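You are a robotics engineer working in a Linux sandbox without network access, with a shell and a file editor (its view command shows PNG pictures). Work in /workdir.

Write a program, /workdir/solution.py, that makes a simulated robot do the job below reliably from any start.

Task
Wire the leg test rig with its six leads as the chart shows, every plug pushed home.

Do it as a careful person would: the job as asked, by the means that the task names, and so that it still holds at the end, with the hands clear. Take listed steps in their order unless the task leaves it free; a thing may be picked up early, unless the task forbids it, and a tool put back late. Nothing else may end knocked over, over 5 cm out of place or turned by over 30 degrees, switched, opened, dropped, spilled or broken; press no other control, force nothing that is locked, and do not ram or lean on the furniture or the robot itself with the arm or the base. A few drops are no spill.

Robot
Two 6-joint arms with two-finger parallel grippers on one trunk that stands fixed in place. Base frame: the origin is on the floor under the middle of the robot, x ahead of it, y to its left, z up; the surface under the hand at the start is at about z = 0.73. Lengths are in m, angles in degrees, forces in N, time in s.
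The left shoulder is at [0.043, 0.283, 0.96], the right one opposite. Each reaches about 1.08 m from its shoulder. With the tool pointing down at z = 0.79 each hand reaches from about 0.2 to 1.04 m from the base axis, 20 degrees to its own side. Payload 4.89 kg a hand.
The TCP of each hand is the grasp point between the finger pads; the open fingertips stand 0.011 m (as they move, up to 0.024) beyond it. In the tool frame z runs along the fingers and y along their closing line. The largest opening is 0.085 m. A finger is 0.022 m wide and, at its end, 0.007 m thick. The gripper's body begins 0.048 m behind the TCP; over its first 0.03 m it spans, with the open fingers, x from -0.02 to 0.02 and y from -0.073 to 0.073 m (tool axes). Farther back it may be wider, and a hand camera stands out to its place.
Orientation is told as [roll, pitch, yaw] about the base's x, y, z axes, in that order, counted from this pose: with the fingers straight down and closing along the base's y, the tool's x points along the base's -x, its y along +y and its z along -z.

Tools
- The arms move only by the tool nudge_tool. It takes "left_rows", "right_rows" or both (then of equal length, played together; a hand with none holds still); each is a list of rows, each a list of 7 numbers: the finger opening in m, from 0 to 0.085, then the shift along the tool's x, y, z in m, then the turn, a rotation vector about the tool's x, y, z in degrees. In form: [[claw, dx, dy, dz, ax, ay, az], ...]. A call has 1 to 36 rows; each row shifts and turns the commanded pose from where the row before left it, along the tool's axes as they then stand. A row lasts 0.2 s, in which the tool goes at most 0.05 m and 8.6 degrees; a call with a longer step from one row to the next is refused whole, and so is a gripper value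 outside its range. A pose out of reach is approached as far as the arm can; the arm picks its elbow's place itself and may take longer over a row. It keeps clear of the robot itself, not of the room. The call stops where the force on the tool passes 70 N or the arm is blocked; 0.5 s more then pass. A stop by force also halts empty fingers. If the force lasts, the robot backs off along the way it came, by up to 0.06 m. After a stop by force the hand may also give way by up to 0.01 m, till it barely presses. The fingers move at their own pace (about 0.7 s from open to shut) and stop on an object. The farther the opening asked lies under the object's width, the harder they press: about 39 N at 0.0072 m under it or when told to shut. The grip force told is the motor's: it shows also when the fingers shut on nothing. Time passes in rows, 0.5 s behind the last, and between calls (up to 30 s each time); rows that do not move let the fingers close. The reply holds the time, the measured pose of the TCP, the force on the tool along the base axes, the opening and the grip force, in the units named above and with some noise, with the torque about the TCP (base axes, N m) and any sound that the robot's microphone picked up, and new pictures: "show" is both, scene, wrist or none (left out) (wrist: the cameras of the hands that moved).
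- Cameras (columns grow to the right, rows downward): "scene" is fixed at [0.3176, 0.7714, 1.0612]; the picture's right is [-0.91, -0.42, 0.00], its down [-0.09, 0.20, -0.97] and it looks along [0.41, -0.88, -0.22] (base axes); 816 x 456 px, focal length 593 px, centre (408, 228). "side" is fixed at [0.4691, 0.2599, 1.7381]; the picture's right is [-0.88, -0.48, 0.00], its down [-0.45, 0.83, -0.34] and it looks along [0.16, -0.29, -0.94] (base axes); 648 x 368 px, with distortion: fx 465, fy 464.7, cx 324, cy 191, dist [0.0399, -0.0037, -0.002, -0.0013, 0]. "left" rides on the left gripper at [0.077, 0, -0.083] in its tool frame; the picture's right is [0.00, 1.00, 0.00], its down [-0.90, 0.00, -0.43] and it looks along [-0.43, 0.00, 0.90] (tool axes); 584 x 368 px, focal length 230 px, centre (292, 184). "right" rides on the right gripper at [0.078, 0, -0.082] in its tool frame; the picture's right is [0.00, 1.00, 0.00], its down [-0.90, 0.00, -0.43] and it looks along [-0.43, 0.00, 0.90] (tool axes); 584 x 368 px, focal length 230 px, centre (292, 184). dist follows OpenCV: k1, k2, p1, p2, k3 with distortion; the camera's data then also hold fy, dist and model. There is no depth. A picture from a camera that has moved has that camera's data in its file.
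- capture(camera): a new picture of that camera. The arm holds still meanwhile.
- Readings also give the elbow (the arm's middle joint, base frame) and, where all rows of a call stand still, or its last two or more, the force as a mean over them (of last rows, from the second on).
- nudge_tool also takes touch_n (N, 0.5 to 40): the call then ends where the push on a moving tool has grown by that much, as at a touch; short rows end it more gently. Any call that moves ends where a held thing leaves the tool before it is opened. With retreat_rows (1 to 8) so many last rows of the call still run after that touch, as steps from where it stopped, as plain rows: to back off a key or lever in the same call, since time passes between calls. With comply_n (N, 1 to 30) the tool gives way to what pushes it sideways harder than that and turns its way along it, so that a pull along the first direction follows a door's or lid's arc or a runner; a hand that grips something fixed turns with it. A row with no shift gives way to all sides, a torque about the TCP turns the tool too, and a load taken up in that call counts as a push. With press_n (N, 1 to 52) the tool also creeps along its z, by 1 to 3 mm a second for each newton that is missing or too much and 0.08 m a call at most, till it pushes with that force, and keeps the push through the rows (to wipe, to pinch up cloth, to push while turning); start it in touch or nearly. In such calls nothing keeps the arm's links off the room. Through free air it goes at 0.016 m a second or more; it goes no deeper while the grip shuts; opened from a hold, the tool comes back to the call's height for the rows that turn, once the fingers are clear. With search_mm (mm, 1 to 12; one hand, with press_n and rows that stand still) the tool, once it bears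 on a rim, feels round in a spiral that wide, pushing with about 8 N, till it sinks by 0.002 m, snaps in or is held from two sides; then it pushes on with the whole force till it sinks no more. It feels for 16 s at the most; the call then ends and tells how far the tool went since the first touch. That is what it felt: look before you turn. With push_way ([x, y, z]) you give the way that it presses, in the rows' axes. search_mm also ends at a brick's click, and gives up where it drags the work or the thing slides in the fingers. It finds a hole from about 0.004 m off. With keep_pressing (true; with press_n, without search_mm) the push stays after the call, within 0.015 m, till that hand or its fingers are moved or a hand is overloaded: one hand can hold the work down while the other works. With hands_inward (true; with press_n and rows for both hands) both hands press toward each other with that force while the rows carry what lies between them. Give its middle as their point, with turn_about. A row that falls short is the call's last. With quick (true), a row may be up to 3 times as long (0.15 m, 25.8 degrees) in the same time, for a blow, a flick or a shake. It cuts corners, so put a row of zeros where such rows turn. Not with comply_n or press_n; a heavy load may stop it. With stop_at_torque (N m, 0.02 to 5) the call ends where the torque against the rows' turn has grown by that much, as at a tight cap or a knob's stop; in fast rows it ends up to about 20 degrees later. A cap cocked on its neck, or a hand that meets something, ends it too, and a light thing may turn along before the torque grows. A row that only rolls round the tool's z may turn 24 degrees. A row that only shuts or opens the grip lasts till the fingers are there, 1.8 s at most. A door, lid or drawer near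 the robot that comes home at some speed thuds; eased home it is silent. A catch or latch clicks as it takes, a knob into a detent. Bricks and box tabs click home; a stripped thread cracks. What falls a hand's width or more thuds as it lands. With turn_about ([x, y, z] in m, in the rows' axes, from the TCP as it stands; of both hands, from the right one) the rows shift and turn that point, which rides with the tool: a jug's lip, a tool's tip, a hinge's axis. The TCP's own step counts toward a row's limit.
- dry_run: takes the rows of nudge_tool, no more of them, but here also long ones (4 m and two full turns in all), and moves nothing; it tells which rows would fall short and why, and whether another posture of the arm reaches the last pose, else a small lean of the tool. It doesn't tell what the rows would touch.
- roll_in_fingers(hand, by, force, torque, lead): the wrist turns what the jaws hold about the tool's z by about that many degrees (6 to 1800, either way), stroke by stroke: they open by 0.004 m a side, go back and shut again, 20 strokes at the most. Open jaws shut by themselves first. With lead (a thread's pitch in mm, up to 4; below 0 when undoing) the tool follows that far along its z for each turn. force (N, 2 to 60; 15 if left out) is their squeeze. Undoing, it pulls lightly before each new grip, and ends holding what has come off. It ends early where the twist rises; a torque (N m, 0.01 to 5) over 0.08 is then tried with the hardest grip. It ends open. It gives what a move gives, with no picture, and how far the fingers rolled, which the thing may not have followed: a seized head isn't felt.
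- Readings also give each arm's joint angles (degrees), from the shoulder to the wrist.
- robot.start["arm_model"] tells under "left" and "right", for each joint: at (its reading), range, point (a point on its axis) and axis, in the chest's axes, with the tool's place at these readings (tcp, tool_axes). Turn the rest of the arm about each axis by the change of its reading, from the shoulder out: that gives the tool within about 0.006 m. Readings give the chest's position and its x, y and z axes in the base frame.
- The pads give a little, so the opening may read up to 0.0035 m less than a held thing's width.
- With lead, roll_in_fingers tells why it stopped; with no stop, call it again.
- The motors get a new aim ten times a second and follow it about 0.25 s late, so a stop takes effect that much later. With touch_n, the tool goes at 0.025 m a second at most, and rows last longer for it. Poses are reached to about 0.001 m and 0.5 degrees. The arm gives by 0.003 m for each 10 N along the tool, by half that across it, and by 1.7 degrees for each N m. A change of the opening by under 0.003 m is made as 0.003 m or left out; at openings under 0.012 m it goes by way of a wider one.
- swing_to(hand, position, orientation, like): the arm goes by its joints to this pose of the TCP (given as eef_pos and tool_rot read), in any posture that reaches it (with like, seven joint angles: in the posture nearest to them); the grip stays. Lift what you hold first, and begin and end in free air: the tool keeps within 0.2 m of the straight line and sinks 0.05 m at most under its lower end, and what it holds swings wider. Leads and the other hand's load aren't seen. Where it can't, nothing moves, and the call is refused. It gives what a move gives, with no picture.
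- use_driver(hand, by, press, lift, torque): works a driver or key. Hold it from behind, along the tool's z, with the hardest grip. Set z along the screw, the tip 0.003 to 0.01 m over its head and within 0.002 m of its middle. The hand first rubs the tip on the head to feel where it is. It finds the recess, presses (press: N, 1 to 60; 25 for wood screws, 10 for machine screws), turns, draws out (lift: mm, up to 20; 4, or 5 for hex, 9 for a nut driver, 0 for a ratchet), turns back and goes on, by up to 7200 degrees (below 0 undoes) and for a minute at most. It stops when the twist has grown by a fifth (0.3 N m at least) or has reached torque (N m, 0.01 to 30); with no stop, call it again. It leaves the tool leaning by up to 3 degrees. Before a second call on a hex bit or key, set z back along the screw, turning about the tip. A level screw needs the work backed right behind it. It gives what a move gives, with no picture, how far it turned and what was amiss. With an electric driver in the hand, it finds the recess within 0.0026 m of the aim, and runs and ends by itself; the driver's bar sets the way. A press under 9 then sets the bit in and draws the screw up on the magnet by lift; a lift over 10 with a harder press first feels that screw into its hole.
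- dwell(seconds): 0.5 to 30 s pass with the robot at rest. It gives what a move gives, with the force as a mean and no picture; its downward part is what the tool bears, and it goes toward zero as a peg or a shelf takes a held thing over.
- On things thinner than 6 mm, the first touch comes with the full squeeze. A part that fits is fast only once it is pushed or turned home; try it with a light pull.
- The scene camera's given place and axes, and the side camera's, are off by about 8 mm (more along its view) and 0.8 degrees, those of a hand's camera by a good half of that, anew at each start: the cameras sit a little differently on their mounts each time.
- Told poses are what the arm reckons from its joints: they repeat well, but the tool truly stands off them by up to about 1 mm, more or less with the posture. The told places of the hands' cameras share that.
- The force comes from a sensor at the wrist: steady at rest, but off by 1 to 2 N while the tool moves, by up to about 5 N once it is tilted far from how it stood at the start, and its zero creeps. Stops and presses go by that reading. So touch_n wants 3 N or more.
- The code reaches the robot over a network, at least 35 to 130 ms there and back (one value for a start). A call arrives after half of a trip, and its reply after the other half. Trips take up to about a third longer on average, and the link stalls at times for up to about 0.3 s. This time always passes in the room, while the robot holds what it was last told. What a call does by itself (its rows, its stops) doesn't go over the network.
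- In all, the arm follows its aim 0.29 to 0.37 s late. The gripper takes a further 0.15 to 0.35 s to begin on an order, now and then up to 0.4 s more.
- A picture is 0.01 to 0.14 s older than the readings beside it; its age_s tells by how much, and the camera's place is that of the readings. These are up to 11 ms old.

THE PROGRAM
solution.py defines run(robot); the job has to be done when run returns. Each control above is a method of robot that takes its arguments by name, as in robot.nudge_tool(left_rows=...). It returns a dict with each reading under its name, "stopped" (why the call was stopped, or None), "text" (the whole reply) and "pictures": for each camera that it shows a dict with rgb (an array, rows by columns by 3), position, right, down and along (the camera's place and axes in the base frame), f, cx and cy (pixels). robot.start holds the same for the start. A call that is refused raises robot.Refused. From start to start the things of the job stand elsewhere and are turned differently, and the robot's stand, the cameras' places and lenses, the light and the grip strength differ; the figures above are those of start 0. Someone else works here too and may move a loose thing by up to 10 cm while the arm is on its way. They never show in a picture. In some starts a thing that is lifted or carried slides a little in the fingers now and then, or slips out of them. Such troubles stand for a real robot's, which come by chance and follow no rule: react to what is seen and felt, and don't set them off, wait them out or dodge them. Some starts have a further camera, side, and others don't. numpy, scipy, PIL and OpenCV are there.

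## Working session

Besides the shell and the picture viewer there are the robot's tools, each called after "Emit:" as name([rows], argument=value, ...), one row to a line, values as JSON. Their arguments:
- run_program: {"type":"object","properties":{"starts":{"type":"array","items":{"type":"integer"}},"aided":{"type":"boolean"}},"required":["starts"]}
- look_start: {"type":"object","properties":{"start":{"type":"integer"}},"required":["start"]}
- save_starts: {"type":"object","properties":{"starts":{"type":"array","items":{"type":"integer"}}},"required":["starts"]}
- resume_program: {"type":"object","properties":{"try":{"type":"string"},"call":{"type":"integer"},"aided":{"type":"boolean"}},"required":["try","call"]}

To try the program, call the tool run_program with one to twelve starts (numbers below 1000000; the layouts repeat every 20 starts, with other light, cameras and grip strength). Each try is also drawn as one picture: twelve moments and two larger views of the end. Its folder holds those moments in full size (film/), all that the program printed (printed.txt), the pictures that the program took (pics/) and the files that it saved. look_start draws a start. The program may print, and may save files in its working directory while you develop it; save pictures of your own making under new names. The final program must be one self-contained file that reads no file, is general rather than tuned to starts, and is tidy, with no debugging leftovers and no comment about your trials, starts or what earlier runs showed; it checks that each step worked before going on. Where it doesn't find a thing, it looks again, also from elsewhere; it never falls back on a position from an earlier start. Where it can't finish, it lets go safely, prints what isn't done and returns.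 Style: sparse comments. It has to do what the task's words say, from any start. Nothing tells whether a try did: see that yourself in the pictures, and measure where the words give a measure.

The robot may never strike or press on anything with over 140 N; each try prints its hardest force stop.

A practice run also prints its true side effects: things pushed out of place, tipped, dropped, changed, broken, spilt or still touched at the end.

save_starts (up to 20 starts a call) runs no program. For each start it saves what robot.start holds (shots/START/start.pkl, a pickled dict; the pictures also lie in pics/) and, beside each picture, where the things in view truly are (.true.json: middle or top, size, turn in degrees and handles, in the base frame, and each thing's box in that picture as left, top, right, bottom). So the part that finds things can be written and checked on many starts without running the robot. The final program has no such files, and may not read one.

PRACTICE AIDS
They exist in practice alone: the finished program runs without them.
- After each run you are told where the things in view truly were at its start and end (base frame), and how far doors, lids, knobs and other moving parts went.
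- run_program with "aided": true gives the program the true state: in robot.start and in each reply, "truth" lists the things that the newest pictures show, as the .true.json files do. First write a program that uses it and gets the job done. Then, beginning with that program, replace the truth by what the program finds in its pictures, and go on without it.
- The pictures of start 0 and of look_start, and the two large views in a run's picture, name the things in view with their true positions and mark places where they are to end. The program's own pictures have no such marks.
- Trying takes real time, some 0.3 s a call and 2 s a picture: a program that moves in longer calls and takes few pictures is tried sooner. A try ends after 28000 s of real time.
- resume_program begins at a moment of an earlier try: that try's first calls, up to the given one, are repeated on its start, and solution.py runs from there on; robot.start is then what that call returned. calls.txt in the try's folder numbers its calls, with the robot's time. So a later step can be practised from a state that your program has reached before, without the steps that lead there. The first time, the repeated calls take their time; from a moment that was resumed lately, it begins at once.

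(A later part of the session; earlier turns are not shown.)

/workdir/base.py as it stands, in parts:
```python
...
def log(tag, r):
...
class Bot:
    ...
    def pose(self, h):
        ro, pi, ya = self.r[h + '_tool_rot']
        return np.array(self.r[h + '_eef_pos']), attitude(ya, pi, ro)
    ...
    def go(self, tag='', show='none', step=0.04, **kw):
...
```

```bash
cd /workdir; grep '^#' runs/004*/printed.txt | sed 's/stopped in row [0-9]* (.* hand)://; s/, /,/g' | cut -c1-190 
```

```text
# PLUG [0.775,-0.143,0.736] -32.0 -20 plain
# shut 5.8 [0.7682,-0.1387,0.7575] [0.2,-20.1,-32.2] [1.3,1.1,-0.1] [-0.15,0.19,-0.07] 0.016 []
# touch 11.8 [0.7783,-0.0547,0.7929] [0.2,-19.9,-0.3] [0.3,0.4,2.2] [-0.17,0.07,-0.08] 0.016 [' the force on the tool changed by as muc']
# push 13.1 [0.7782,-0.0546,0.7929] [0.1,-19.8,-0.3] [-2.4,-0.9,3.7] [-0.15,0.12,-0.09] 0.016 []
# push 14.5 [0.7794,-0.0551,0.793] [0.1,-19.7,-0.3] [-2.9,-0.7,3.9] [-0.11,0.17,-0.08] 0.016 []
# push 15.8 [0.7805,-0.0549,0.7931] [0.1,-19.6,-0.3] [-5.7,-1.1,4.4] [-0.16,0.15,-0.11] 0.016 []
# push 17.1 [0.7824,-0.055,0.7931] [0.1,-19.8,-0.3] [-2.7,-0.4,3.8] [-0.17,0.08,-0.09] 0.016 []
# push 18.5 [0.7834,-0.0548,0.7932] [0.1,-19.6,-0.3] [-6.2,-0.8,4.6] [-0.21,0.15,-0.1] 0.016 []
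# push 19.8 [0.7838,-0.0548,0.7932] [0.1,-19.5,-0.3] [-7.9,-1.3,4.7] [-0.18,0.18,-0.1] 0.016 []
# push 21.1 [0.7847,-0.0546,0.7932] [0.0,-19.4,-0.4] [-11.7,-2.8,5.5] [-0.24,0.26,-0.16] 0.016 []
# push 22.5 [0.7852,-0.0549,0.7932] [0.0,-19.2,-0.3] [-14.2,-2.2,5.2] [-0.21,0.28,-0.14] 0.016 []
# push 23.8 [0.7888,-0.055,0.793] [0.1,-19.8,0.0] [-6.5,-0.3,4.7] [-0.26,0.19,-0.13] 0.016 ['heard: snap']
# push 25.1 [0.7893,-0.0549,0.793] [0.0,-19.6,0.0] [-11.3,-2.0,5.8] [-0.31,0.22,-0.17] 0.016 []
# look 26.5 [0.7893,-0.0549,0.793] [0.0,-19.6,0.0] [-11.1,-2.3,5.9] [-0.27,0.24,-0.15] 0.016 []
#    [[0.798,-0.055,0.772],-90.0,90]
# open 28.3 [0.7893,-0.055,0.793] [0.0,-19.7,0.0] [0.5,1.4,0.8] [-0.2,0.14,-0.05] 0.028 []
#   [0.652,-0.078,0.736] -71.0 90 [0.73,0.743]
#   [0.67,-0.131,0.736] -71.0 90 [0.73,0.743]
#   [0.798,-0.055,0.772] -90.0 90 [0.765,0.779]
#   [0.752,-0.183,0.738] -153.0 84 [0.729,0.747]
# PLUG [0.752,-0.183,0.738] -63.0 0 plain
# shut 36.3 [0.7499,-0.18,0.7563] [-0.1,-0.4,-63.0] [0.7,-0.2,0.1] [0.03,0.09,0.01] 0.016 []
# touch 43.2 [0.7838,-0.125,0.7929] [0.0,-0.2,0.1] [-0.5,0.3,2.3] [-0.09,-0.07,-0.02] 0.016 [' the force on the tool changed by as muc']
# push 44.6 [0.7837,-0.1249,0.7928] [0.0,-0.1,0.0] [-4.2,-1.6,4.7] [-0.08,-0.06,-0.05] 0.016 []
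# push 45.9 [0.7846,-0.1247,0.793] [0.0,0.0,0.1] [-5.6,-1.4,5.3] [-0.03,-0.06,-0.03] 0.016 []
# push 47.2 [0.7858,-0.1249,0.7928] [-0.1,0.1,0.1] [-6.5,-1.8,5.6] [-0.07,-0.02,-0.05] 0.016 []
# push 48.6 [0.7878,-0.1247,0.7927] [0.0,0.0,0.0] [-4.6,-1.6,4.7] [-0.04,-0.02,-0.04] 0.016 []
# push 49.9 [0.788,-0.1248,0.7928] [-0.1,0.2,0.1] [-9.1,-2.0,4.4] [-0.03,0.0,-0.04] 0.016 []
# push 51.3 [0.7881,-0.1248,0.7929] [-0.1,0.5,0.1] [-14.2,-1.6,4.8] [-0.05,0.08,-0.04] 0.016 []
# push 52.6 [0.7882,-0.1247,0.793] [-0.1,0.6,0.1] [-18.0,-3.9,7.7] [0.03,0.16,-0.06] 0.016 []
# push 53.9 [0.7882,-0.125,0.7931] [-0.1,0.9,0.0] [-24.4,-4.2,9.3] [-0.02,0.22,-0.08] 0.016 []
# push 55.2 [0.7883,-0.125,0.7931] [-0.1,1.1,0.0] [-26.8,-5.0,10.3] [-0.05,0.27,-0.09] 0.016 []
# push 56.6 [0.7885,-0.125,0.7931] [-0.2,1.3,0.0] [-30.6,-4.6,11.0] [-0.04,0.29,-0.1] 0.016 []
# push 57.9 [0.7893,-0.125,0.7927] [-0.2,1.4,0.1] [-33.1,-3.6,10.4] [-0.07,0.34,-0.08] 0.016 []
# push 59.2 [0.7912,-0.125,0.7916] [-0.3,1.5,0.1] [-33.2,-4.5,7.8] [-0.12,0.5,-0.09] 0.016 []
# push 60.6 [0.7918,-0.1248,0.7916] [-0.3,1.6,0.1] [-34.7,-4.9,7.0] [-0.08,0.52,-0.09] 0.016 []
# look 61.9 [0.792,-0.1248,0.7916] [-0.3,1.6,0.1] [-34.1,-4.7,6.7] [-0.09,0.54,-0.08] 0.016 []
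#    [[0.794,-0.125,0.773],-90.0,86]
# open 64.1 [0.792,-0.1249,0.7915] [-0.3,1.4,0.1] [0.4,0.0,0.1] [-0.01,0.06,0.01] 0.0276 []
#   [0.652,-0.078,0.736] -71.0 90 [0.73,0.743]
#   [0.67,-0.131,0.736] -71.0 90 [0.73,0.743]
#   [0.798,-0.055,0.772] -90.0 90 [0.765,0.779]
#   [0.793,-0.125,0.772] -90.0 91 [0.765,0.779]
# PLUG [0.652,-0.078,0.736] 19.0 -20 40
# shut 70.9 [0.643,-0.0811,0.7579] [-0.1,-19.9,18.9] [0.4,1.0,1.4] [-0.16,0.14,-0.01] 0.016 []
# touch 77.4 [0.7773,-0.1745,0.7932] [-0.2,-19.9,0.0] [0.3,0.6,0.3] [-0.1,0.12,-0.04] 0.016 [' the force on the tool changed by as muc']
# search 82.4 [0.7913,-0.1749,0.7946] [-0.5,-14.1,0.1] [-2.3,0.1,1.4] [-0.08,-0.01,0.0] 0.016 ['the right tool went since the first touch: [0.0116,0.0,0.0016]','heard: snap',' it sank and be
# look 83.7 [0.7912,-0.1749,0.7946] [-0.5,-14.2,0.0] [-1.4,0.5,1.7] [-0.09,-0.02,-0.01] 0.016 []
#    [[0.798,-0.175,0.773],-90.0,87]
# pull 85.1 [0.7912,-0.1749,0.7946] [-0.5,-14.2,0.0] [0.1,0.4,0.3] [-0.07,-0.01,0.0] 0.016 []
# pull 86.4 [0.7911,-0.1749,0.7945] [-0.4,-14.3,0.1] [3.5,1.8,-0.2] [-0.06,-0.02,0.02] 0.016 []
# pull 87.7 [0.791,-0.1749,0.7945] [-0.4,-14.4,0.0] [7.3,1.4,-1.3] [-0.09,-0.09,0.0] 0.016 []
# pull 89.1 [0.7907,-0.1751,0.7949] [-0.4,-14.5,0.1] [9.0,2.0,-1.2] [-0.06,-0.08,0.02] 0.016 []
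# pull 90.4 [0.79,-0.1751,0.7946] [-0.5,-14.5,0.0] [8.9,0.3,-1.4] [-0.07,-0.11,-0.02] 0.016 []
# pull 91.7 [0.7894,-0.1749,0.7949] [-0.5,-14.5,0.0] [8.9,0.0,-1.5] [-0.07,-0.11,-0.02] 0.016 []
# pull 93.1 [0.7889,-0.1749,0.795] [-0.5,-14.5,0.0] [8.9,-0.2,-1.4] [-0.06,-0.1,-0.02] 0.016 []
# pull 94.4 [0.7846,-0.175,0.7951] [-0.5,-14.2,0.0] [2.9,0.5,1.6] [-0.12,0.1,-0.04] 0.016 []
# search 111.7 [0.787,-0.1744,0.7954] [-2.7,-13.4,1.1] [-5.3,3.7,-2.1] [-0.02,0.31,0.03] 0.016 ['the right tool went since the first touch: [0.0021,0.0004,0.0001]']
# open 113.5 [0.787,-0.1744,0.7953] [-2.6,-13.4,1.2] [0.6,1.3,0.1] [-0.17,0.1,-0.04] 0.028 []
#   [0.793,-0.175,0.772] -90.0 91 [0.765,0.779]
#   [0.741,-0.122,0.737] -2.0 90 [0.73,0.743]
#   [0.798,-0.055,0.772] -90.0 90 [0.765,0.779]
#   [0.793,-0.125,0.772] -90.0 91 [0.765,0.779]
# PLUG [0.741,-0.122,0.737] 88.0 0 40
# shut 122.7 [0.7407,-0.1255,0.7658] [-0.2,0.3,87.9] [-7.8,-0.9,23.5] [-0.12,0.17,-0.04] 0.0 []
# touch 131.1 [0.7976,-0.2391,0.8014] [0.0,-0.1,-0.1] [0.2,0.6,-0.1] [-0.08,0.02,0.0] 0.0 []
# search 148.6 [0.7988,-0.2393,0.8005] [1.2,0.3,-0.2] [-8.0,-2.1,0.3] [0.0,0.07,0.0] 0.0 ['the right tool went since the first touch: [0.0,0.0005,-0.001]']
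# look 150.0 [0.7988,-0.2393,0.8005] [1.2,0.3,-0.2] [-8.7,-1.6,-0.1] [-0.09,-0.04,0.0] 0.0 []
#    [[0.753,-0.123,0.736],-8.0,90]
# open 151.7 [0.7987,-0.2394,0.8006] [1.2,0.3,-0.2] [0.5,0.3,0.6] [-0.05,0.07,0.02] 0.028 []
#   [0.793,-0.177,0.771] -85.0 92 [0.764,0.779]
#   [0.753,-0.123,0.736] -8.0 90 [0.73,0.743]
#   [0.798,-0.055,0.772] -90.0 90 [0.765,0.779]
#   [0.791,-0.127,0.771] -84.0 94 [0.763,0.779]
# PLUG [0.785,0.066,0.736] -3.0 0 plain
# shut 162.0 [0.7803,0.0664,0.7556] [0.1,0.0,-3.0] [0.0,0.3,0.5] [-0.05,0.01,0.0] 0.0132 []
# touch 169.0 [0.7821,0.1648,0.791] [-0.1,0.0,-0.1] [-0.3,0.0,3.0] [-0.04,-0.02,0.0] 0.0128 [' the force on the tool changed by as much']
# push 170.4 [0.7821,0.1649,0.791] [-0.1,0.2,-0.2] [-2.8,-0.2,3.5] [-0.07,0.01,-0.01] 0.0128 []
# push 171.7 [0.7829,0.1649,0.791] [0.0,0.3,-0.1] [-4.1,0.6,3.8] [-0.03,0.04,0.03] 0.0128 []
# push 173.0 [0.7842,0.165,0.7913] [-0.1,0.4,-0.2] [-6.0,0.1,4.3] [-0.07,0.03,0.01] 0.0128 []
# push 174.4 [0.7848,0.1647,0.7911] [-0.1,0.4,-0.2] [-7.1,0.1,4.3] [-0.08,0.02,0.01] 0.0128 []
# push 175.7 [0.7876,0.1647,0.7913] [0.0,0.3,-0.1] [-6.0,0.9,4.2] [-0.03,-0.05,0.02] 0.0128 []
# push 177.1 [0.7882,0.1649,0.7914] [-0.1,0.4,-0.2] [-7.8,0.3,4.4] [-0.06,0.06,0.01] 0.0128 []
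# push 178.4 [0.7889,0.1649,0.7915] [-0.1,0.5,-0.2] [-9.6,0.2,4.7] [-0.03,0.09,0.0] 0.0128 []
# push 179.7 [0.7892,0.1648,0.7913] [0.0,0.6,-0.1] [-12.7,1.5,5.5] [0.01,0.08,0.05] 0.0128 []
# push 181.1 [0.7902,0.1647,0.7915] [0.0,0.8,-0.1] [-15.7,1.1,6.4] [-0.03,0.1,0.04] 0.0128 []
# push 182.4 [0.7938,0.1649,0.7914] [-0.1,0.4,-0.2] [-8.5,-0.3,5.0] [-0.02,-0.02,0.0] 0.0128 ['heard: snap']
# push 183.7 [0.7939,0.1649,0.7914] [-0.1,0.6,-0.2] [-12.8,-0.7,5.7] [-0.02,0.04,0.01] 0.0128 []
# look 185.1 [0.7939,0.1649,0.7914] [-0.1,0.6,-0.2] [-12.8,-0.7,5.7] [-0.04,0.04,0.0] 0.0128 []
#    [[0.798,0.165,0.772],-90.0,89]
# open 186.8 [0.7938,0.1649,0.7913] [-0.1,0.5,-0.2] [-0.1,0.2,0.6] [-0.04,-0.01,0.0] 0.0276 []
#   [0.793,-0.177,0.771] -85.0 92 [0.764,0.779]
#   [0.753,-0.123,0.736] -8.0 90 [0.73,0.743]
#   [0.798,-0.055,0.772] -90.0 90 [0.765,0.779]
#   [0.791,-0.127,0.771] -84.0 94 [0.763,0.779]
# PLUG [0.724,0.331,0.736] 28.0 -20 plain
# shut 194.2 [0.7175,0.3272,0.7577] [0.3,-20.1,27.9] [0.2,0.4,0.6] [-0.04,0.08,0.01] 0.0132 []
# touch 200.2 [0.7795,0.2997,0.7934] [-0.1,-20.0,-0.3] [-1.1,-0.6,0.5] [-0.07,-0.03,-0.05] 0.0132 [' the force on the tool changed by as much']
# push 201.5 [0.7795,0.2997,0.7933] [-0.1,-20.0,-0.3] [-4.0,-0.9,2.2] [-0.09,-0.06,-0.05] 0.0132 []
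# push 202.8 [0.7813,0.3,0.7934] [0.0,-19.9,-0.3] [-6.0,0.1,3.1] [-0.04,0.01,-0.01] 0.0132 []
# push 204.2 [0.7819,0.2998,0.7936] [0.0,-19.8,-0.3] [-6.2,0.0,1.9] [-0.01,0.06,0.01] 0.0128 []
# push 205.5 [0.7834,0.2999,0.7933] [0.1,-20.0,-0.4] [-8.1,-0.7,3.0] [-0.04,0.07,-0.01] 0.0128 []
# push 206.8 [0.7839,0.2999,0.7933] [0.1,-19.9,-0.4] [-10.5,-0.2,3.8] [-0.08,0.15,-0.02] 0.0128 []
# push 208.2 [0.7847,0.2995,0.7934] [0.2,-19.7,-0.3] [-13.3,0.8,4.3] [-0.03,0.24,0.02] 0.0128 []
# push 209.5 [0.7851,0.2997,0.7938] [0.2,-19.5,-0.4] [-16.1,0.2,4.6] [-0.03,0.26,0.0] 0.0128 []
# push 210.8 [0.789,0.2998,0.7933] [0.1,-19.9,-0.4] [-8.6,-1.1,3.1] [-0.11,0.15,-0.03] 0.0128 ['heard: snap']
# push 212.2 [0.7891,0.2998,0.7934] [0.1,-19.8,-0.4] [-9.9,-0.5,2.2] [-0.08,0.18,0.01] 0.0128 []
# look 213.5 [0.7891,0.2998,0.7934] [0.1,-19.8,-0.4] [-9.8,-0.6,2.1] [-0.06,0.17,0.02] 0.0128 []
#    [[0.796,0.3,0.772],-90.0,90]
# open 215.3 [0.7891,0.2998,0.7934] [0.1,-19.8,-0.3] [0.0,0.5,0.6] [-0.05,0.05,0.01] 0.028 []
#   [0.793,-0.177,0.771] -85.0 92 [0.764,0.779]
#   [0.753,-0.123,0.736] -8.0 90 [0.73,0.743]
#   [0.798,-0.055,0.772] -90.0 90 [0.765,0.779]
#   [0.791,-0.127,0.771] -84.0 94 [0.763,0.779]
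```

```bash
cd /workdir
cat base.py > solution.py; cat >> solution.py <<'E'

S=np.array([0,70,135,205,255,305,355,425,475,540,590,665])/1000
PIN={'power':0.0095,'sensor':0.014,'bus':0.013}
def run(robot):
    b = Bot(robot)
    A = attitude
    def call(tag,h,rows,**kw):
        r=robot.nudge_tool(**{h+'_rows':rows},**kw); b.r={**b.r,**r}; log(tag,r)
        return r
    def plugs():
        return [t for t in b.r['truth'] if 'plug' in t['name']]
    def do(h,idx,ks,pitch):
        t=plugs()[idx]; kind=t['name'].split()[0]; ya=t['yaw']+90
        ya=(ya+90)%180-90
        print('# PLUG',t['centre'],ya,pitch)
        e=np.array([np.cos(np.radians(ya)),np.sin(np.radians(ya)),0])
        c=np.array(t['centre'])-e*((PIN[kind]-0.01)/2+0.002); c[2]=0.7365
        a=np.radians(-pitch)
        up=(0.0243*np.cos(a)+0.011*np.sin(a)+0.0015-0.0065)
        back=(up)*np.tan(a)-0.003*np.sin(a)*2
        p=c-e*back+(0,0,up)
        b.go('above',**{h:[(p+(0,0,0.06),A(ya,pitch),0.028)]})
        b.go('down',step=0.02,**{h:[(p,A(ya,pitch),0.028)]})
        call('shut',h,[[0,0,0,0,0,0,0]],show='wrist'); b.claw[h]=0
        z=0.7718+b.pose(h)[0][2]-0.7365
        b.go('lift',step=0.02,**{h:[(p+(-0.01,0,0.04),A(ya,pitch),0)]})
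        for k,dy,dz,dp,dw,dr in ks:
            q=np.array([0.8085-0.0155-PIN[kind]-back,0.3004-S[k]+dy,z+dz])
            tip=q+np.array([back+0.0155+PIN[kind],0,0.7718-z])
            Q=Rot.from_euler('xyz',[dr,dp,dw],degrees=True).as_matrix()
            q=tip+Q@(q-tip); R=Q@A(0,pitch)
            b.go('pre',step=0.02,**{h:[(q-(0.01,0,0),R,0),(q-(0.004,0,0),R,0)]})
            b.go('pre',step=0.02,**{h:[(q-(0.003,0,0),R,0)]},show='wrist')
            w=R.T@np.array([1.,0,0])
            row=lambda d:[0,*(w*d),0,0,0]
            call('touch',h,[row(0.002)]*6,touch_n=4)
            s=''
            for i in range(9):
                r=call('push',h,[row(0.0025),row(0),row(0)])
                s+=' %.1f:%.0f,%.0f,%.0f'%(1000*(r[h+'_eef_pos'][0]-q[0]),*r[h+'_wrist_force'])
                if 'heard' in r['text'] or r[h+'_wrist_force'][0]<-26: break
            print('#',k,(dy,dz,dp,dw,dr),'SNAP' if 'heard' in r['text'] else 'no',s)
            b.go('out',step=0.004,**{h:[(q-(0.012,0,0),R,0)]})
        b.go('back',step=0.02,**{h:[(p+(0,0,0.04),A(ya,pitch),0),(p+(0,0,0.001),A(ya,pitch),0)]})
        call('open',h,[[0.028,0,0,0,0,0,0]]); b.claw[h]=0.028
        p,R=b.pose(h)
        b.go('up',**{h:[(p+(0,0,0.04),R,None),(p+(-0.08,0,0.1),A(),0.085)]},show='both')
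        for t in plugs()[6:]: print('#  ',t['centre'],t['yaw'],t['tilt'],t['foot_top_z'])
    Z=(0,0,0,0,0)
    do('right',9,[(7,*Z),(8,*Z),(9,*Z)],-20)
    do('right',6,[(7,*Z),(6,*Z),(6,0.0012,0,0,0,0),(6,0.002,0,0,0,0),(6,0,0.0012,0,0,0),(6,0,0.002,0,0,0),(6,0,-0.0012,0,0,0),(6,0,-0.002,0,0,0),(6,0,0,3,0,0),(6,0,0,-3,0,0),(6,0,0,6,0,0),(6,0,0,0,4,0),(6,0,0,0,0,5),(6,*Z)],-20)
E
```

```text
(no output)
```

Emit:
run_program(starts=[0], aided=true)

```text
start 0: the program ran to its end; ended at 255 s after 177 calls; force stops 0; side effects: none; picture: runs/005_start0/film.png
truly, at the start (base frame, m): power lead middle [0.664, 0.24, 0.733]; power plug middle [0.724, 0.331, 0.736], turned -62.0 degrees; power plug middle [0.773, 0.239, 0.736], turned -62.0 degrees; sensor lead middle [0.575, 0.101, 0.733]; sensor plug middle [0.682, 0.104, 0.736], turned -113.0 degrees; sensor plug middle [0.647, 0.021, 0.737], turned -113.0 degrees; sensor lead middle [0.685, 0.018, 0.733]; sensor plug middle [0.785, 0.066, 0.736], turned -93.0 degrees; sensor plug middle [0.781, -0.023, 0.736], turned -93.0 degrees; bus lead middle [0.585, -0.13, 0.733]; bus plug middle [0.652, -0.078, 0.736], turned -71.0 degrees; bus plug middle [0.67, -0.131, 0.736], turned -71.0 degrees; bus lead middle [0.687, -0.157, 0.733]; bus plug middle [0.775, -0.143, 0.736], turned -122.0 degrees; bus plug middle [0.746, -0.191, 0.736], turned -122.0 degrees; bus lead middle [0.641, -0.338, 0.733]
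truly, at the end (base frame, m): power lead middle [0.664, 0.24, 0.733]; power plug middle [0.724, 0.331, 0.736], turned -62.0 degrees; power plug middle [0.773, 0.239, 0.736], turned -62.0 degrees; sensor lead middle [0.575, 0.101, 0.733]; sensor plug middle [0.682, 0.104, 0.736], turned -113.0 degrees; sensor plug middle [0.647, 0.021, 0.737], turned -113.0 degrees; sensor lead middle [0.685, 0.018, 0.733]; sensor plug middle [0.785, 0.066, 0.736], turned -93.0 degrees; sensor plug middle [0.781, -0.023, 0.736], turned -93.0 degrees; bus lead middle [0.594, -0.139, 0.733]; bus plug middle [0.654, -0.077, 0.736], turned -67.0 degrees; bus plug middle [0.667, -0.121, 0.736], turned -35.0 degrees; bus lead middle [0.685, -0.162, 0.733]; bus plug middle [0.769, -0.156, 0.736], turned -128.0 degrees; bus plug middle [0.745, -0.19, 0.736], turned -118.0 degrees; bus lead middle [0.641, -0.338, 0.733]
e [([0.7738, -0.0542, 0.794], [0.3, -18.3, 0.0], [1.1, 0.8, 0.3], 0.016)]
pre 2 rows 2.6 s 181.9 None [([0.769, -0.0546, 0.7913], [-0.3, -23.3, 0.2], [0.9, 1.2, 1.0], 0.016)]
pre 1 rows 2.1 s 182.8 None [([0.7703, -0.0553, 0.7914], [0.3, -23.1, 0.0], [0.2, 0.6, 0.7], 0.016)]
# 6 (0, 0, -3, 0, 0) SNAP  6.0:-4,1,1 8.7:-4,-0,0 9.6:-9,-1,2 10.5:-14,-2,3 11.6:-18,-1,4 15.8:-13,-1,3
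out 7 rows 4.7 s 194.9 None [([0.7658, -0.0548, 0.7905], [0.3, -23.5, 0.0], [0.5, 0.9, 0.4], 0.016)]
pre 3 rows 3.3 s 196.3 None [([0.7723, -0.0549, 0.7972], [-0.1, -14.1, -0.3], [0.4, 0.4, 0.1], 0.016)]
pre 1 rows 2.5 s 197.2 None [([0.7732, -0.0543, 0.7962], [-0.1, -14.2, 0.2], [0.5, 0.5, 0.3], 0.016)]
# 6 (0, 0, 6, 0, 0) no  4.3:-3,-1,1 6.0:-6,-2,1 6.9:-10,-3,2 8.8:-12,-4,3 9.0:-19,-5,4 9.3:-26,-6,5
out 6 rows 3.2 s 208.9 None [([0.7736, -0.0545, 0.7966], [0.1, -15.2, 0.2], [0.8, 1.1, 0.5], 0.016)]
pre 2 rows 2.2 s 210.0 None [([0.7698, -0.0571, 0.793], [0.2, -20.2, 3.7], [0.6, 1.0, 0.7], 0.016)]
pre 1 rows 2.3 s 210.9 None [([0.7712, -0.0571, 0.7926], [0.0, -19.7, 4.3], [0.4, 1.1, 0.9], 0.016)]
# 6 (0, 0, 0, 4, 0) no  4.9:-2,-1,1 6.2:-5,-2,2 9.1:-5,-2,1 10.3:-10,-2,4 11.0:-15,-2,5 12.0:-22,-3,6 12.9:-24,-4,6 13.7:-30,-4,8
out 7 rows 4.1 s 225.5 None [([0.7772, -0.0574, 0.791], [0.0, -22.0, 4.2], [-1.4, 0.6, 1.7], 0.016)]
pre 2 rows 2.8 s 226.6 None [([0.765, -0.0561, 0.7931], [5.1, -19.4, -1.3], [1.2, 1.0, 0.7], 0.016)]
pre 1 rows 2.2 s 227.5 None [([0.7711, -0.0566, 0.7931], [5.3, -19.9, -1.9], [1.0, 1.1, 0.7], 0.016)]
# 6 (0, 0, 0, 0, 5) no  4.7:-7,0,-0 4.8:-14,-0,1 5.2:-20,-1,2 5.3:-30,-4,5
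out 5 rows 2.5 s 236.5 None [([0.7713, -0.0558, 0.7928], [6.2, -21.4, -2.3], [1.0, 1.4, 0.8], 0.016)]
pre 2 rows 1.8 s 237.6 None [([0.7699, -0.0551, 0.7934], [-0.4, -20.0, 0.0], [1.0, 0.8, 0.6], 0.016)]
pre 1 rows 2.4 s 238.6 None [([0.7709, -0.0546, 0.7932], [0.1, -19.8, -0.2], [0.7, 1.2, 0.8], 0.016)]
# 6 (0, 0, 0, 0, 0) SNAP  5.3:-3,-1,1 6.5:-5,-0,0 9.2:-7,-2,2 10.1:-11,-2,3 14.0:-7,-2,2
out 7 rows 4.0 s 249.1 None [([0.7638, -0.0538, 0.7931], [0.2, -20.2, 0.1], [1.1, 0.8, 0.4], 0.016)]
back 9 rows 5.3 s 251.7 None [([0.6434, -0.0805, 0.7596], [-0.1, -20.1, 18.8], [0.6, 0.3, 1.4], 0.016)]
up 6 rows 2.4 s 254.9 None [([0.5634, -0.0807, 0.8602], [0.0, -0.1, -0.2], [-0.3, 0.3, 0.1], 0.0852)]
#   [0.654, -0.077, 0.736] -67.0 90 [0.73, 0.743]
#   [0.667, -0.121, 0.736] -35.0 90 [0.73, 0.743]
#   [0.769, -0.156, 0.736] -128.0 90 [0.73, 0.743]
#   [0.745, -0.19, 0.736] -118.0 90 [0.73, 0.743]
```

```bash
cd /workdir; grep '^#' runs/005*/printed.txt | sed 's/, /,/g' | cut -c1-220 
```

```text
# PLUG [0.746,-0.191,0.736] -32.0 -20
# 7 (0,0,0,0,0) SNAP  5.7:-3,-0,1 6.9:-5,-1,2 9.3:-5,-2,4 10.5:-9,-1,4 11.6:-14,-1,5 16.0:-8,-2,4
# 8 (0,0,0,0,0) SNAP  5.0:-3,-1,1 6.7:-5,-2,1 9.5:-4,-2,2 10.3:-9,-2,3 11.5:-13,-3,3 15.5:-8,-2,2
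# 9 (0,0,0,0,0) SNAP  5.5:-3,-1,2 7.0:-6,-0,2 10.2:-7,-0,3 11.1:-10,-2,4 12.2:-16,-2,6 16.0:-12,-3,4
#   [0.652,-0.078,0.736] -71.0 90 [0.73,0.743]
#   [0.67,-0.131,0.736] -71.0 90 [0.73,0.743]
#   [0.768,-0.155,0.736] -132.0 90 [0.73,0.743]
#   [0.745,-0.19,0.736] -121.0 90 [0.73,0.743]
# PLUG [0.652,-0.078,0.736] 19.0 -20
# 7 (0,0,0,0,0) SNAP  6.4:-5,0,2 8.9:-5,1,2 10.1:-9,0,3 11.2:-14,-2,5 15.2:-8,0,3
# 6 (0,0,0,0,0) SNAP  5.8:-4,-0,1 8.7:-3,-1,2 9.5:-6,-1,2 10.8:-13,-2,3 14.4:-8,-2,2
# 6 (0.0012,0,0,0,0) no  2.3:-7,0,2 2.5:-13,-1,2 2.6:-20,-2,4 2.8:-29,-4,6
# 6 (0.002,0,0,0,0) no  2.4:-6,0,2 2.6:-14,-1,3 2.7:-21,-2,5 2.8:-30,-4,7
# 6 (0,0.0012,0,0,0) SNAP  5.8:-3,1,-1 8.6:-3,-0,1 9.4:-6,-1,0 10.7:-12,-1,2 14.9:-8,-2,2
# 6 (0,0.002,0,0,0) SNAP  4.6:-2,-0,-3 6.0:-4,-1,-3 9.0:-5,-1,-2 10.2:-9,-2,-2 11.1:-13,-1,-1 15.3:-8,-2,-1
# 6 (0,-0.0012,0,0,0) SNAP  5.4:-3,0,3 8.0:-3,-1,4 9.4:-8,-1,5 10.0:-10,-2,6 11.5:-16,-3,8 15.3:-12,-2,7
# 6 (0,-0.002,0,0,0) SNAP  3.9:-7,0,3 8.2:-2,-0,4 9.3:-6,-1,6 10.2:-10,-2,7 11.2:-14,-2,8 15.5:-11,-2,6
# 6 (0,0,3,0,0) no  4.9:-3,0,2 6.8:-6,-1,3 8.8:-7,-0,2 9.6:-15,-3,4 10.3:-18,-4,4 10.7:-25,-5,6 11.0:-32,-7,6
# 6 (0,0,-3,0,0) SNAP  6.0:-4,1,1 8.7:-4,-0,0 9.6:-9,-1,2 10.5:-14,-2,3 11.6:-18,-1,4 15.8:-13,-1,3
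# 6 (0,0,6,0,0) no  4.3:-3,-1,1 6.0:-6,-2,1 6.9:-10,-3,2 8.8:-12,-4,3 9.0:-19,-5,4 9.3:-26,-6,5
# 6 (0,0,0,4,0) no  4.9:-2,-1,1 6.2:-5,-2,2 9.1:-5,-2,1 10.3:-10,-2,4 11.0:-15,-2,5 12.0:-22,-3,6 12.9:-24,-4,6 13.7:-30,-4,8
# 6 (0,0,0,0,5) no  4.7:-7,0,-0 4.8:-14,-0,1 5.2:-20,-1,2 5.3:-30,-4,5
# 6 (0,0,0,0,0) SNAP  5.3:-3,-1,1 6.5:-5,-0,0 9.2:-7,-2,2 10.1:-11,-2,3 14.0:-7,-2,2
#   [0.654,-0.077,0.736] -67.0 90 [0.73,0.743]
#   [0.667,-0.121,0.736] -35.0 90 [0.73,0.743]
#   [0.769,-0.156,0.736] -128.0 90 [0.73,0.743]
#   [0.745,-0.19,0.736] -118.0 90 [0.73,0.743]
```

```bash
cd /workdir
mkdir -p src; cat > build.py <<'E'
import sys,glob
parts=[open(f).read().strip('\n') for f in sorted(glob.glob('src/[0-9]*.py'))]
extra=[open(f'src/{a}.py').read().strip('\n') for a in sys.argv[1:]]
open('solution.py','w').write('\n\n\n'.join(parts+extra)+'\n')
open('sol.py','w').write('\n\n\n'.join(parts)+'\n')
E
cat > src/logger.py <<'E'
import pickle, time


class Logged:
    def __init__(self, robot):
        self.robot, self.start, self.Refused, self.n = robot, robot.start, robot.Refused, 0
        self.keep('start', {}, robot.start)

    def keep(self, name, args, r):
        d = {k: v for k, v in r.items() if k not in ('pictures', 'arm_model')}
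        d.update(call=name, args=args, n=self.n, pictures={})
        for c, p in r.get('pictures', {}).items():
            q = dict(p)
            q['png'] = cv2.imencode('.png', q.pop('rgb')[..., ::-1])[1]
            d['pictures'][c] = q
        with open('log.pkl', 'ab') as f:
            pickle.dump(d, f)

    def __getattr__(self, name):
        def call(**args):
            r = getattr(self.robot, name)(**args)
            self.n += 1
            self.keep(name, args, r)
            return r
        return call


_run = run


def run(robot):
    _run(Logged(robot))
E
cat > src/10_base.py <<'E'
"""Wires the leg test rig.

All planning is done in the rig's frame: the origin lies on the table under the
battery's socket, x points into the rig, y to its left and z up.
"""
import itertools

import cv2
import numpy as np
from scipy import ndimage
from scipy.optimize import least_squares
from scipy.spatial.transform import Rotation

TABLE_Z = 0.73
RED, BLUE, GREEN, YELLOW = range(4)
COLOURS = ('red', 'blue', 'green', 'yellow')

SOCKET_NAMES = ('BATTERY OUT', 'FOOT OUT', 'TILT OUT', 'POWER', 'FOOT', 'TILT', 'BUS',
                'HIP IN', 'HIP OUT', 'KNEE IN', 'KNEE OUT', 'ANKLE IN')
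SOCKETS = np.array([(0, -s / 1000, 0.042) for s in
                    (0, 70, 135, 205, 255, 305, 355, 425, 475, 540, 590, 665)])
SOCKET_COLOUR = (RED, BLUE, GREEN) * 2 + (YELLOW,) * 6
CHART = ((0, 3), (1, 4), (2, 5), (6, 7), (8, 9), (10, 11))
BOX_WIDTHS = (0.06, 0.05, 0.05)
BOARD_TOP, BOX_TOP = 0.012, 0.072
RIG_LEFT, RIG_RIGHT = 0.031, -0.701

FINGERS_DOWN = np.diag([-1.0, 1.0, -1.0])


def frame(xyz=(0, 0, 0), yaw=0.0, pitch=0.0, roll=0.0):
    T = np.eye(4)
    T[:3, :3] = Rotation.from_euler('xyz', [roll, pitch, yaw], degrees=True).as_matrix()
    T[:3, 3] = xyz
    return T


def tool(xyz=(0, 0, 0), yaw=0.0, pitch=0.0, roll=0.0):
    T = frame(xyz, yaw, pitch, roll)
    T[:3, :3] = T[:3, :3] @ FINGERS_DOWN
    return T


def twist(v):
    T = np.eye(4)
    T[:3, :3] = Rotation.from_rotvec(v[3:6]).as_matrix()
    T[:3, 3] = v[:3]
    return T


def shifted(T, by):
    T = T.copy()
    T[:3, 3] += by
    return T


def apply(T, points):
    return np.asarray(points) @ T[:3, :3].T + T[:3, 3]


inverse = np.linalg.inv
norm = np.linalg.norm


def lattice(*axes):
    return np.stack(np.meshgrid(*axes, indexing='ij'), -1).reshape(-1, len(axes))


def sample(image, uv, smooth=cv2.INTER_LINEAR):
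    """Reads an image at a 2-d array of (column, row) places; zero outside."""
    return cv2.remap(image, np.ascontiguousarray(uv, np.float32), None, smooth)


def finger_reach(gap):
    return np.sqrt(0.0575 ** 2 - (gap / 2 - 0.0055) ** 2) - 0.033


def gripper_parts(gap):
    """Corners of the gripper's convex parts in the tool frame."""
    y, z = gap / 2, finger_reach(gap)
    knuckle, heel = (y + 0.0077, z - 0.0445), (y + 0.0257, z - 0.051)
    crank = (0.0552 + 0.08 * gap, -0.0635 - 0.28 * gap)

    def link(a, b, radius=0.007):
        return [(p[0] + radius * np.cos(t), p[1] + radius * np.sin(t))
                for p in (a, b) for t in np.arange(8) * np.pi / 4]

    outlines = [(0.011, [(y, z), (y + 0.0075, z), (y + 0.0135, z - 0.02),
                         (y + 0.0135, z - 0.0375), (y, z - 0.0375)]),
                (0.0135, link(knuckle, heel)),
                (0.0135, link(heel, crank)),
                (0.0135, link(crank, (0.0306, -0.0835))),
                (0.0195, link(knuckle, (0.0132, -0.0775)))]
    parts = [np.array([(x, side * v, w) for x in (-half, half) for v, w in outline])
             for half, outline in outlines for side in (1, -1)]
    parts.append(np.concatenate([lattice((-0.02, 0.02), (-0.03, 0.03), (-0.062,)),
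                                 lattice((-0.03, 0.03), (-0.042, 0.042), (-0.08,))]))
    return parts
E
cat > src/20_view.py <<'E'
def colour_strengths(rgb, free):
    """How strongly each pixel shows each lead colour, from 0 (grey) to about 1."""
    image = cv2.GaussianBlur(rgb.astype(np.float32), (0, 0), 0.5)
    plain = image[free][::7]
    plain = plain[(plain.max(1) < 245) & (plain.min(1) > 12)]
    if len(plain) > 100:
        image /= np.median(plain / plain.mean(1, keepdims=True), axis=0)
    r, g, b = np.moveaxis(image, -1, 0)
    strengths = np.stack([(r - np.maximum(g, b)) / 0.72, (b - (r + g) / 2) / 0.58,
                          (g - (r + b) / 2) / 0.62, ((r + g) / 2 - b) / 0.75])
    strengths /= image.max(2) + 6
    hue = cv2.cvtColor(image, cv2.COLOR_RGB2HSV)[..., 0]
    for c, (middle, width) in enumerate(((0, 22), (220, 35), (130, 45), (48, 24))):
        strengths[c] *= abs((hue - middle + 180) % 360 - 180) < width
    return np.clip(strengths, 0, 1)


class View:
    """A picture of a hand's camera."""

    def __init__(self, arm, picture):
        self.arm, self.rgb = arm, picture['rgb']
        self.told = np.eye(4)
        self.told[:3] = np.stack([picture[k] for k in ('right', 'down', 'along', 'position')], 1)
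        self.f, self.centre = picture['f'], np.array([picture['cx'], picture['cy']])
        self.size = np.array(self.rgb.shape[1::-1])
        self.hand, self.gap = arm.measured, arm.gap
        self.refresh()
        self.free = self.cover([apply(arm.pose, p) for p in gripper_parts(self.gap)], 4) == 0
        self.colours = colour_strengths(self.rgb, self.free)

    def refresh(self):
        self.camera = inverse(self.arm.rig) @ self.told @ twist(self.arm.mount)
        self.to_camera = inverse(self.camera)

    def project(self, points, to_camera=None):
        p = apply(self.to_camera if to_camera is None else to_camera, points)
        return self.centre + self.f * p[..., :2] / np.maximum(p[..., 2:], 0.005)

    def cover(self, parts, margin=0):
        mask = np.zeros(self.rgb.shape[:2], np.uint8)
        for part in parts:
            hull = cv2.convexHull(np.round(self.project(part) * 4).astype(np.int32))
            cv2.fillConvexPoly(mask, hull, 1, shift=2)
        return cv2.dilate(mask, np.ones((2 * margin + 1,) * 2, np.uint8))
E
cat > src/30_arm.py <<'E'
class Arm:
    def __init__(self, robot, side):
        self.robot, self.side = robot, side
        self.rig = frame((0, 0, TABLE_Z))
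        self.mount = np.zeros(6)
        self.sightings = []
        self.read(robot.start)
        self.aim, self.claw = self.measured, min(self.gap, 0.085)

    def read(self, reply):
        roll, pitch, yaw = reply[self.side + '_tool_rot']
        self.measured = tool(reply[self.side + '_eef_pos'], yaw, pitch, roll)
        self.gap = reply[self.side + '_finger_gap']
        self.base_force = np.array(reply[self.side + '_wrist_force'])

    @property
    def pose(self):
        return inverse(self.rig) @ self.measured

    @property
    def aimed(self):
        return inverse(self.rig) @ self.aim

    @property
    def force(self):
        return self.rig[:3, :3].T @ self.base_force

    def rows(self, way, step):
        """Rows that take the commanded pose through the poses of a way."""
        rows, now = [], self.aim
        for goal in way:
            goal = self.rig @ goal
            shift = goal[:3, 3] - now[:3, 3]
            turn = Rotation.from_matrix(now[:3, :3].T @ goal[:3, :3]).as_rotvec()
            count = int(max(norm(shift) / step, np.degrees(norm(turn)) / 7.5)) + 1
            for i in range(count):
                axes = now[:3, :3] @ Rotation.from_rotvec(turn * i / count).as_matrix()
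                rows.append([self.claw, *(axes.T @ shift / count), *np.degrees(turn / count)])
            now = goal
        return rows

    def follow(self, rows, reply):
        self.read(reply)
        if reply['stopped']:
            self.aim = self.measured
            return
        for row in rows:
            self.aim = self.aim @ twist(np.r_[row[1:4], np.radians(row[4:])])

    def move(self, *way, **options):
        return move({self: way}, **options)

    def look(self, *way, **options):
        return look({self: way}, **options)[0]


def move(ways, step=0.04, rest=0, show='none', **options):
    """Moves one or both arms; ends at the first stop and gives the last reply."""
    plans = {arm: arm.rows(way, step) for arm, way in ways.items()}
    count = max(1, max(map(len, plans.values())) + rest)
    for arm, rows in plans.items():
        rows += [[arm.claw] + [0] * 6] * (count - len(rows))
    for first in range(0, count, 36):
        part = {arm: np.array(rows[first:first + 36], float).tolist() for arm, rows in plans.items()}
        reply = next(iter(ways)).robot.nudge_tool(
            **{arm.side + '_rows': rows for arm, rows in part.items()},
            show=show if first + 36 >= count else 'none', **options)
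        for arm, rows in part.items():
            arm.follow(rows, reply)
        if reply['stopped']:
            break
    return reply


def look(ways, **options):
    pictures = move(ways, rest=2, show='wrist', **options).get('pictures', {})
    return [View(arm, pictures.get(arm.side) or
                 arm.robot.capture(camera=arm.side)['pictures'][arm.side]) for arm in ways]
E
cat > src/40_rig.py <<'E'
def find_rig(view):
    """Rough place of the rig in the view's frame, from its three coloured boxes."""
    probes = []
    for c, width in enumerate(BOX_WIDTHS):
        y, half = SOCKETS[c, 1], width / 2
        across = y + np.array([-1, 0, 1]) * (half - 0.005)
        inside = np.concatenate([lattice([0], across, [0.018, 0.036]),
                                 lattice([0.03, 0.05], across, [BOX_TOP])])
        outside = np.concatenate([lattice([-0.008], across, [0.004]),
                                  lattice([0.072], across, [BOX_TOP]),
                                  lattice([0.015, 0.045], [y - half - 0.007, y + half + 0.007], [BOX_TOP])])
        probes.append((cv2.GaussianBlur(np.float32(view.colours[c] > 0.4), (0, 0), 1), inside, outside))

    def best(xs, ys, yaws):
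        found = []
        places = lattice(xs, ys, [0])
        for yaw in yaws:
            turn = frame(yaw=yaw)
            scores = [np.subtract(*(sample(image, view.project(places[:, None] + apply(turn, p))).mean(1)
                                    for p in (inside, outside))) for image, inside, outside in probes]
            i = np.sum(scores, 0).argmax()
            found.append((np.sum(scores, 0)[i], np.min(scores, 0)[i], *places[i, :2], yaw))
        return max(found)

    *_, x, y, yaw = best(np.arange(0.5, 1.05, 0.007), np.arange(-0.1, 0.65, 0.007), range(-30, 31, 4))
    near = np.arange(-0.012, 0.0121, 0.0015)
    _, worst, x, y, yaw = best(x + near, y + near, yaw + np.arange(-6, 6.1, 1))
    return frame((x, y, 0), yaw) if worst > 0.45 else None


FACE_PIXEL = 0.0003


def socket_pattern(k):
    half = (0.0095, 0.0075) if k >= 6 else (0.0062, 0.0062)
    u, v = np.meshgrid(*(np.arange(-n, n + 1) * FACE_PIXEL for n in np.int32(np.divide(half, FACE_PIXEL))))
    if k >= 6:
        edge = np.maximum(abs(u) - 0.0063, abs(v) - 0.0045)
    else:
        edge = np.hypot(u, v) - (0.0032 if SOCKET_COLOUR[k] == RED else 0.0022)
    hole, rim = np.float32(edge < 0), np.float32((edge >= 0) & (edge < 0.001))
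    return rim - 0.15 * hole if k >= 7 else -hole if k >= 3 else 0.3 * rim - hole


def socket_match(view, k, window):
    """Correlation with a socket's look over shifts (right, down) on the rig's face."""
    pixel = norm(view.camera[:3, 3] - SOCKETS[k]) / view.f
    pattern = cv2.GaussianBlur(socket_pattern(k), (0, 0), 0.6 * pixel / FACE_PIXEL)
    v, u = (np.arange(-n, n + 1) * FACE_PIXEL
            for n in np.array(pattern.shape) // 2 + round(window / FACE_PIXEL))
    u, v = np.meshgrid(u, v)
    uv = view.project(SOCKETS[k] - np.stack([0 * u, u, v], -1))
    if uv.min() < 0 or (uv > view.size - 1).any():
        return None
    patch = sample(view.rgb.max(2).astype(np.float32), uv, cv2.INTER_CUBIC)
    return cv2.matchTemplate(patch, pattern, cv2.TM_CCOEFF_NORMED)


def peak(score):
    """The best shift on the face and its score; no score where it lies at the window's edge."""
    j, i = np.unravel_index(score.argmax(), score.shape)
    if not (0 < j < score.shape[0] - 1 and 0 < i < score.shape[1] - 1):
        return np.zeros(3), 0
    fine = [(a - c) / (2 * (a - 2 * b + c) - 1e-9) for a, b, c in (score[j, i - 1:i + 2], score[j - 1:j + 2, i])]
    u, v = (np.array([i, j]) + fine - len(score) // 2) * FACE_PIXEL
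    return np.array([0, -u, -v]), score[j, i]


def sight_sockets(view, window):
    """Pixel places of the sockets that a view shows, found first as a group."""
    in_sight = sample(np.float32(view.free), view.project(SOCKETS[None]))[0] > 0.9
    in_sight &= norm(SOCKETS - view.camera[:3, 3], axis=1) < 0.37
    matches = {k: m for k in np.flatnonzero(in_sight) if (m := socket_match(view, k, window)) is not None}
    if len(matches) < 2:
        return []
    slack = np.ones((17, 17), np.uint8)
    together = cv2.GaussianBlur(sum(cv2.dilate(np.maximum(m, 0) ** 2, slack) for m in matches.values()), (0, 0), 4)
    j, i = np.unravel_index(together.argmax(), together.shape)
    near = np.zeros_like(together)
    near[max(j - 12, 0):j + 13, max(i - 12, 0):i + 13] = 1
    found = [(k, *peak(m * near)) for k, m in matches.items()]
    found = [(view, k, view.project(SOCKETS[k] + shift)) for k, shift, score in found if score > 0.68]
    return found if len(found) >= 2 else []


def adjust(arm):
    """Fits the rig's place and the camera's seat on the hand to all sightings of sockets."""
    views = {}
    for view, k, uv in arm.sightings:
        views.setdefault(view, []).append((k, *uv))
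    views = {view: np.array(rows) for view, rows in views.items()}
    start = arm.rig
    spread = np.array([0.02, 0.02, 0.0005, 3, 0.005, 0.005, 0.005, 0.008, 0.008, 0.008])

    def misses(x):
        rig, mount = start @ frame(x[:3], x[3]), twist(x[4:])
        return np.concatenate([view.project(SOCKETS[rows[:, 0].astype(int)], inverse(view.told @ mount) @ rig)
                               - rows[:, 1:] for view, rows in views.items()])

    def cost(x):
        prior = x + np.eye(10)[2] * (start[2, 3] - TABLE_Z)
        miss = misses(x) / 0.4
        return np.r_[(miss / (1 + miss ** 2 / 4) ** 0.3).ravel(), prior / spread]

    x = least_squares(cost, np.r_[np.zeros(4), arm.mount], x_scale=spread).x
    arm.rig, arm.mount = start @ frame(x[:3], x[3]), x[4:]
    for view in views:
        view.refresh()
    return norm(misses(x), axis=1)


# Places of the tool, from the middle of a hand's half of the rig: x, y, z, yaw, pitch.
CALIBRATION_POSES = ((-0.10, 0.0, 0.15, 0, -32), (-0.06, 0.06, 0.115, 0, -30),
                     (-0.06, 0.03, 0.115, -35, -30), (-0.06, -0.03, 0.115, 35, -30),
                     (-0.025, -0.05, 0.125, 0, -5), (-0.04, -0.05, 0.085, 0, -45),
                     (-0.04, 0.05, 0.085, 0, -45))
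MIDDLE = {'left': -0.15, 'right': -0.51}


def locate_rig(arms):
    left, right = arms
    for x, y, pitch in ((0.52, 0.22, -32), (0.48, 0.3, -38), (0.55, 0.12, -25), (0.45, 0.2, -25)):
        view = look({left: [tool((x, y, 0.26), pitch=pitch)], right: [tool((x, -0.26, 0.26), pitch=pitch)]})[0]
        found = find_rig(view)
        if found is not None:
            left.rig = right.rig = left.rig @ found
            return True
    return False


def calibrate(arms):
    left, right = arms
    for attempt in range(3):
        views = {arm: [] for arm in arms}
        for x, y, z, yaw, pitch in CALIBRATION_POSES:
            place = np.array([x - 0.01 * attempt, y + 0.015 * attempt, z])
            for view in look({arm: [tool(place + (0, MIDDLE[arm.side], 0), yaw, pitch)] for arm in arms}):
                arm = view.arm
                if arm is right and not right.sightings:
                    right.rig = left.rig
                view.refresh()
                views[arm].append(view)
                seen = sight_sockets(view, 0.012 if len(arm.sightings) > 8 else 0.022)
                if seen:
                    arm.sightings += seen
                    adjust(arm)
        good = True
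        for arm in arms:
            for view in views[arm]:
                view.refresh()
            arm.sightings = [s for view in views[arm] for s in sight_sockets(view, 0.004)]
            close = adjust(arm) < 1.2 if arm.sightings else []
            good &= len({s[0] for s, ok in zip(arm.sightings, close) if ok}) >= 5 and sum(close) >= 16
        if good:
            return True
    return False
E
cat > src/collect.py <<'E'
def run(robot):
    arms = Arm(robot, 'left'), Arm(robot, 'right')
    print('rig', locate_rig(arms), arms[0].rig[:3, 3].round(4), np.degrees(arms[0].rig[1, 0]).round(2))
    ok = calibrate(arms)
    for a in arms:
        m = adjust(a)
        print('cal', ok, a.side, len(m), np.median(m).round(2), m.max().round(2), a.rig[:3, 3].round(4), np.degrees(a.rig[1, 0]).round(2), (a.mount * 1000).round(1))
    import pickle
    pickle.dump({a.side: (a.rig, a.mount) for a in arms}, open('cal.pkl', 'wb'))
    for x, y, z, pitch in ((-0.04, 0.09, 0.17, 0), (-0.04, -0.09, 0.17, 0), (-0.18, -0.05, 0.19, -15), (-0.19, 0.05, 0.17, 5)):
        look({a: [tool((x, y + MIDDLE[a.side], z), pitch=pitch)] for a in arms})
        for a in arms:
            print('err', (1000 * (a.pose - a.aimed)[:3, 3]).round(1), np.degrees(Rotation.from_matrix(a.pose[:3, :3] @ a.aimed[:3, :3].T).as_rotvec()).round(1))
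E
python3 build.py collect logger; python3 -c "import solution"
```

```text
(no output)
```

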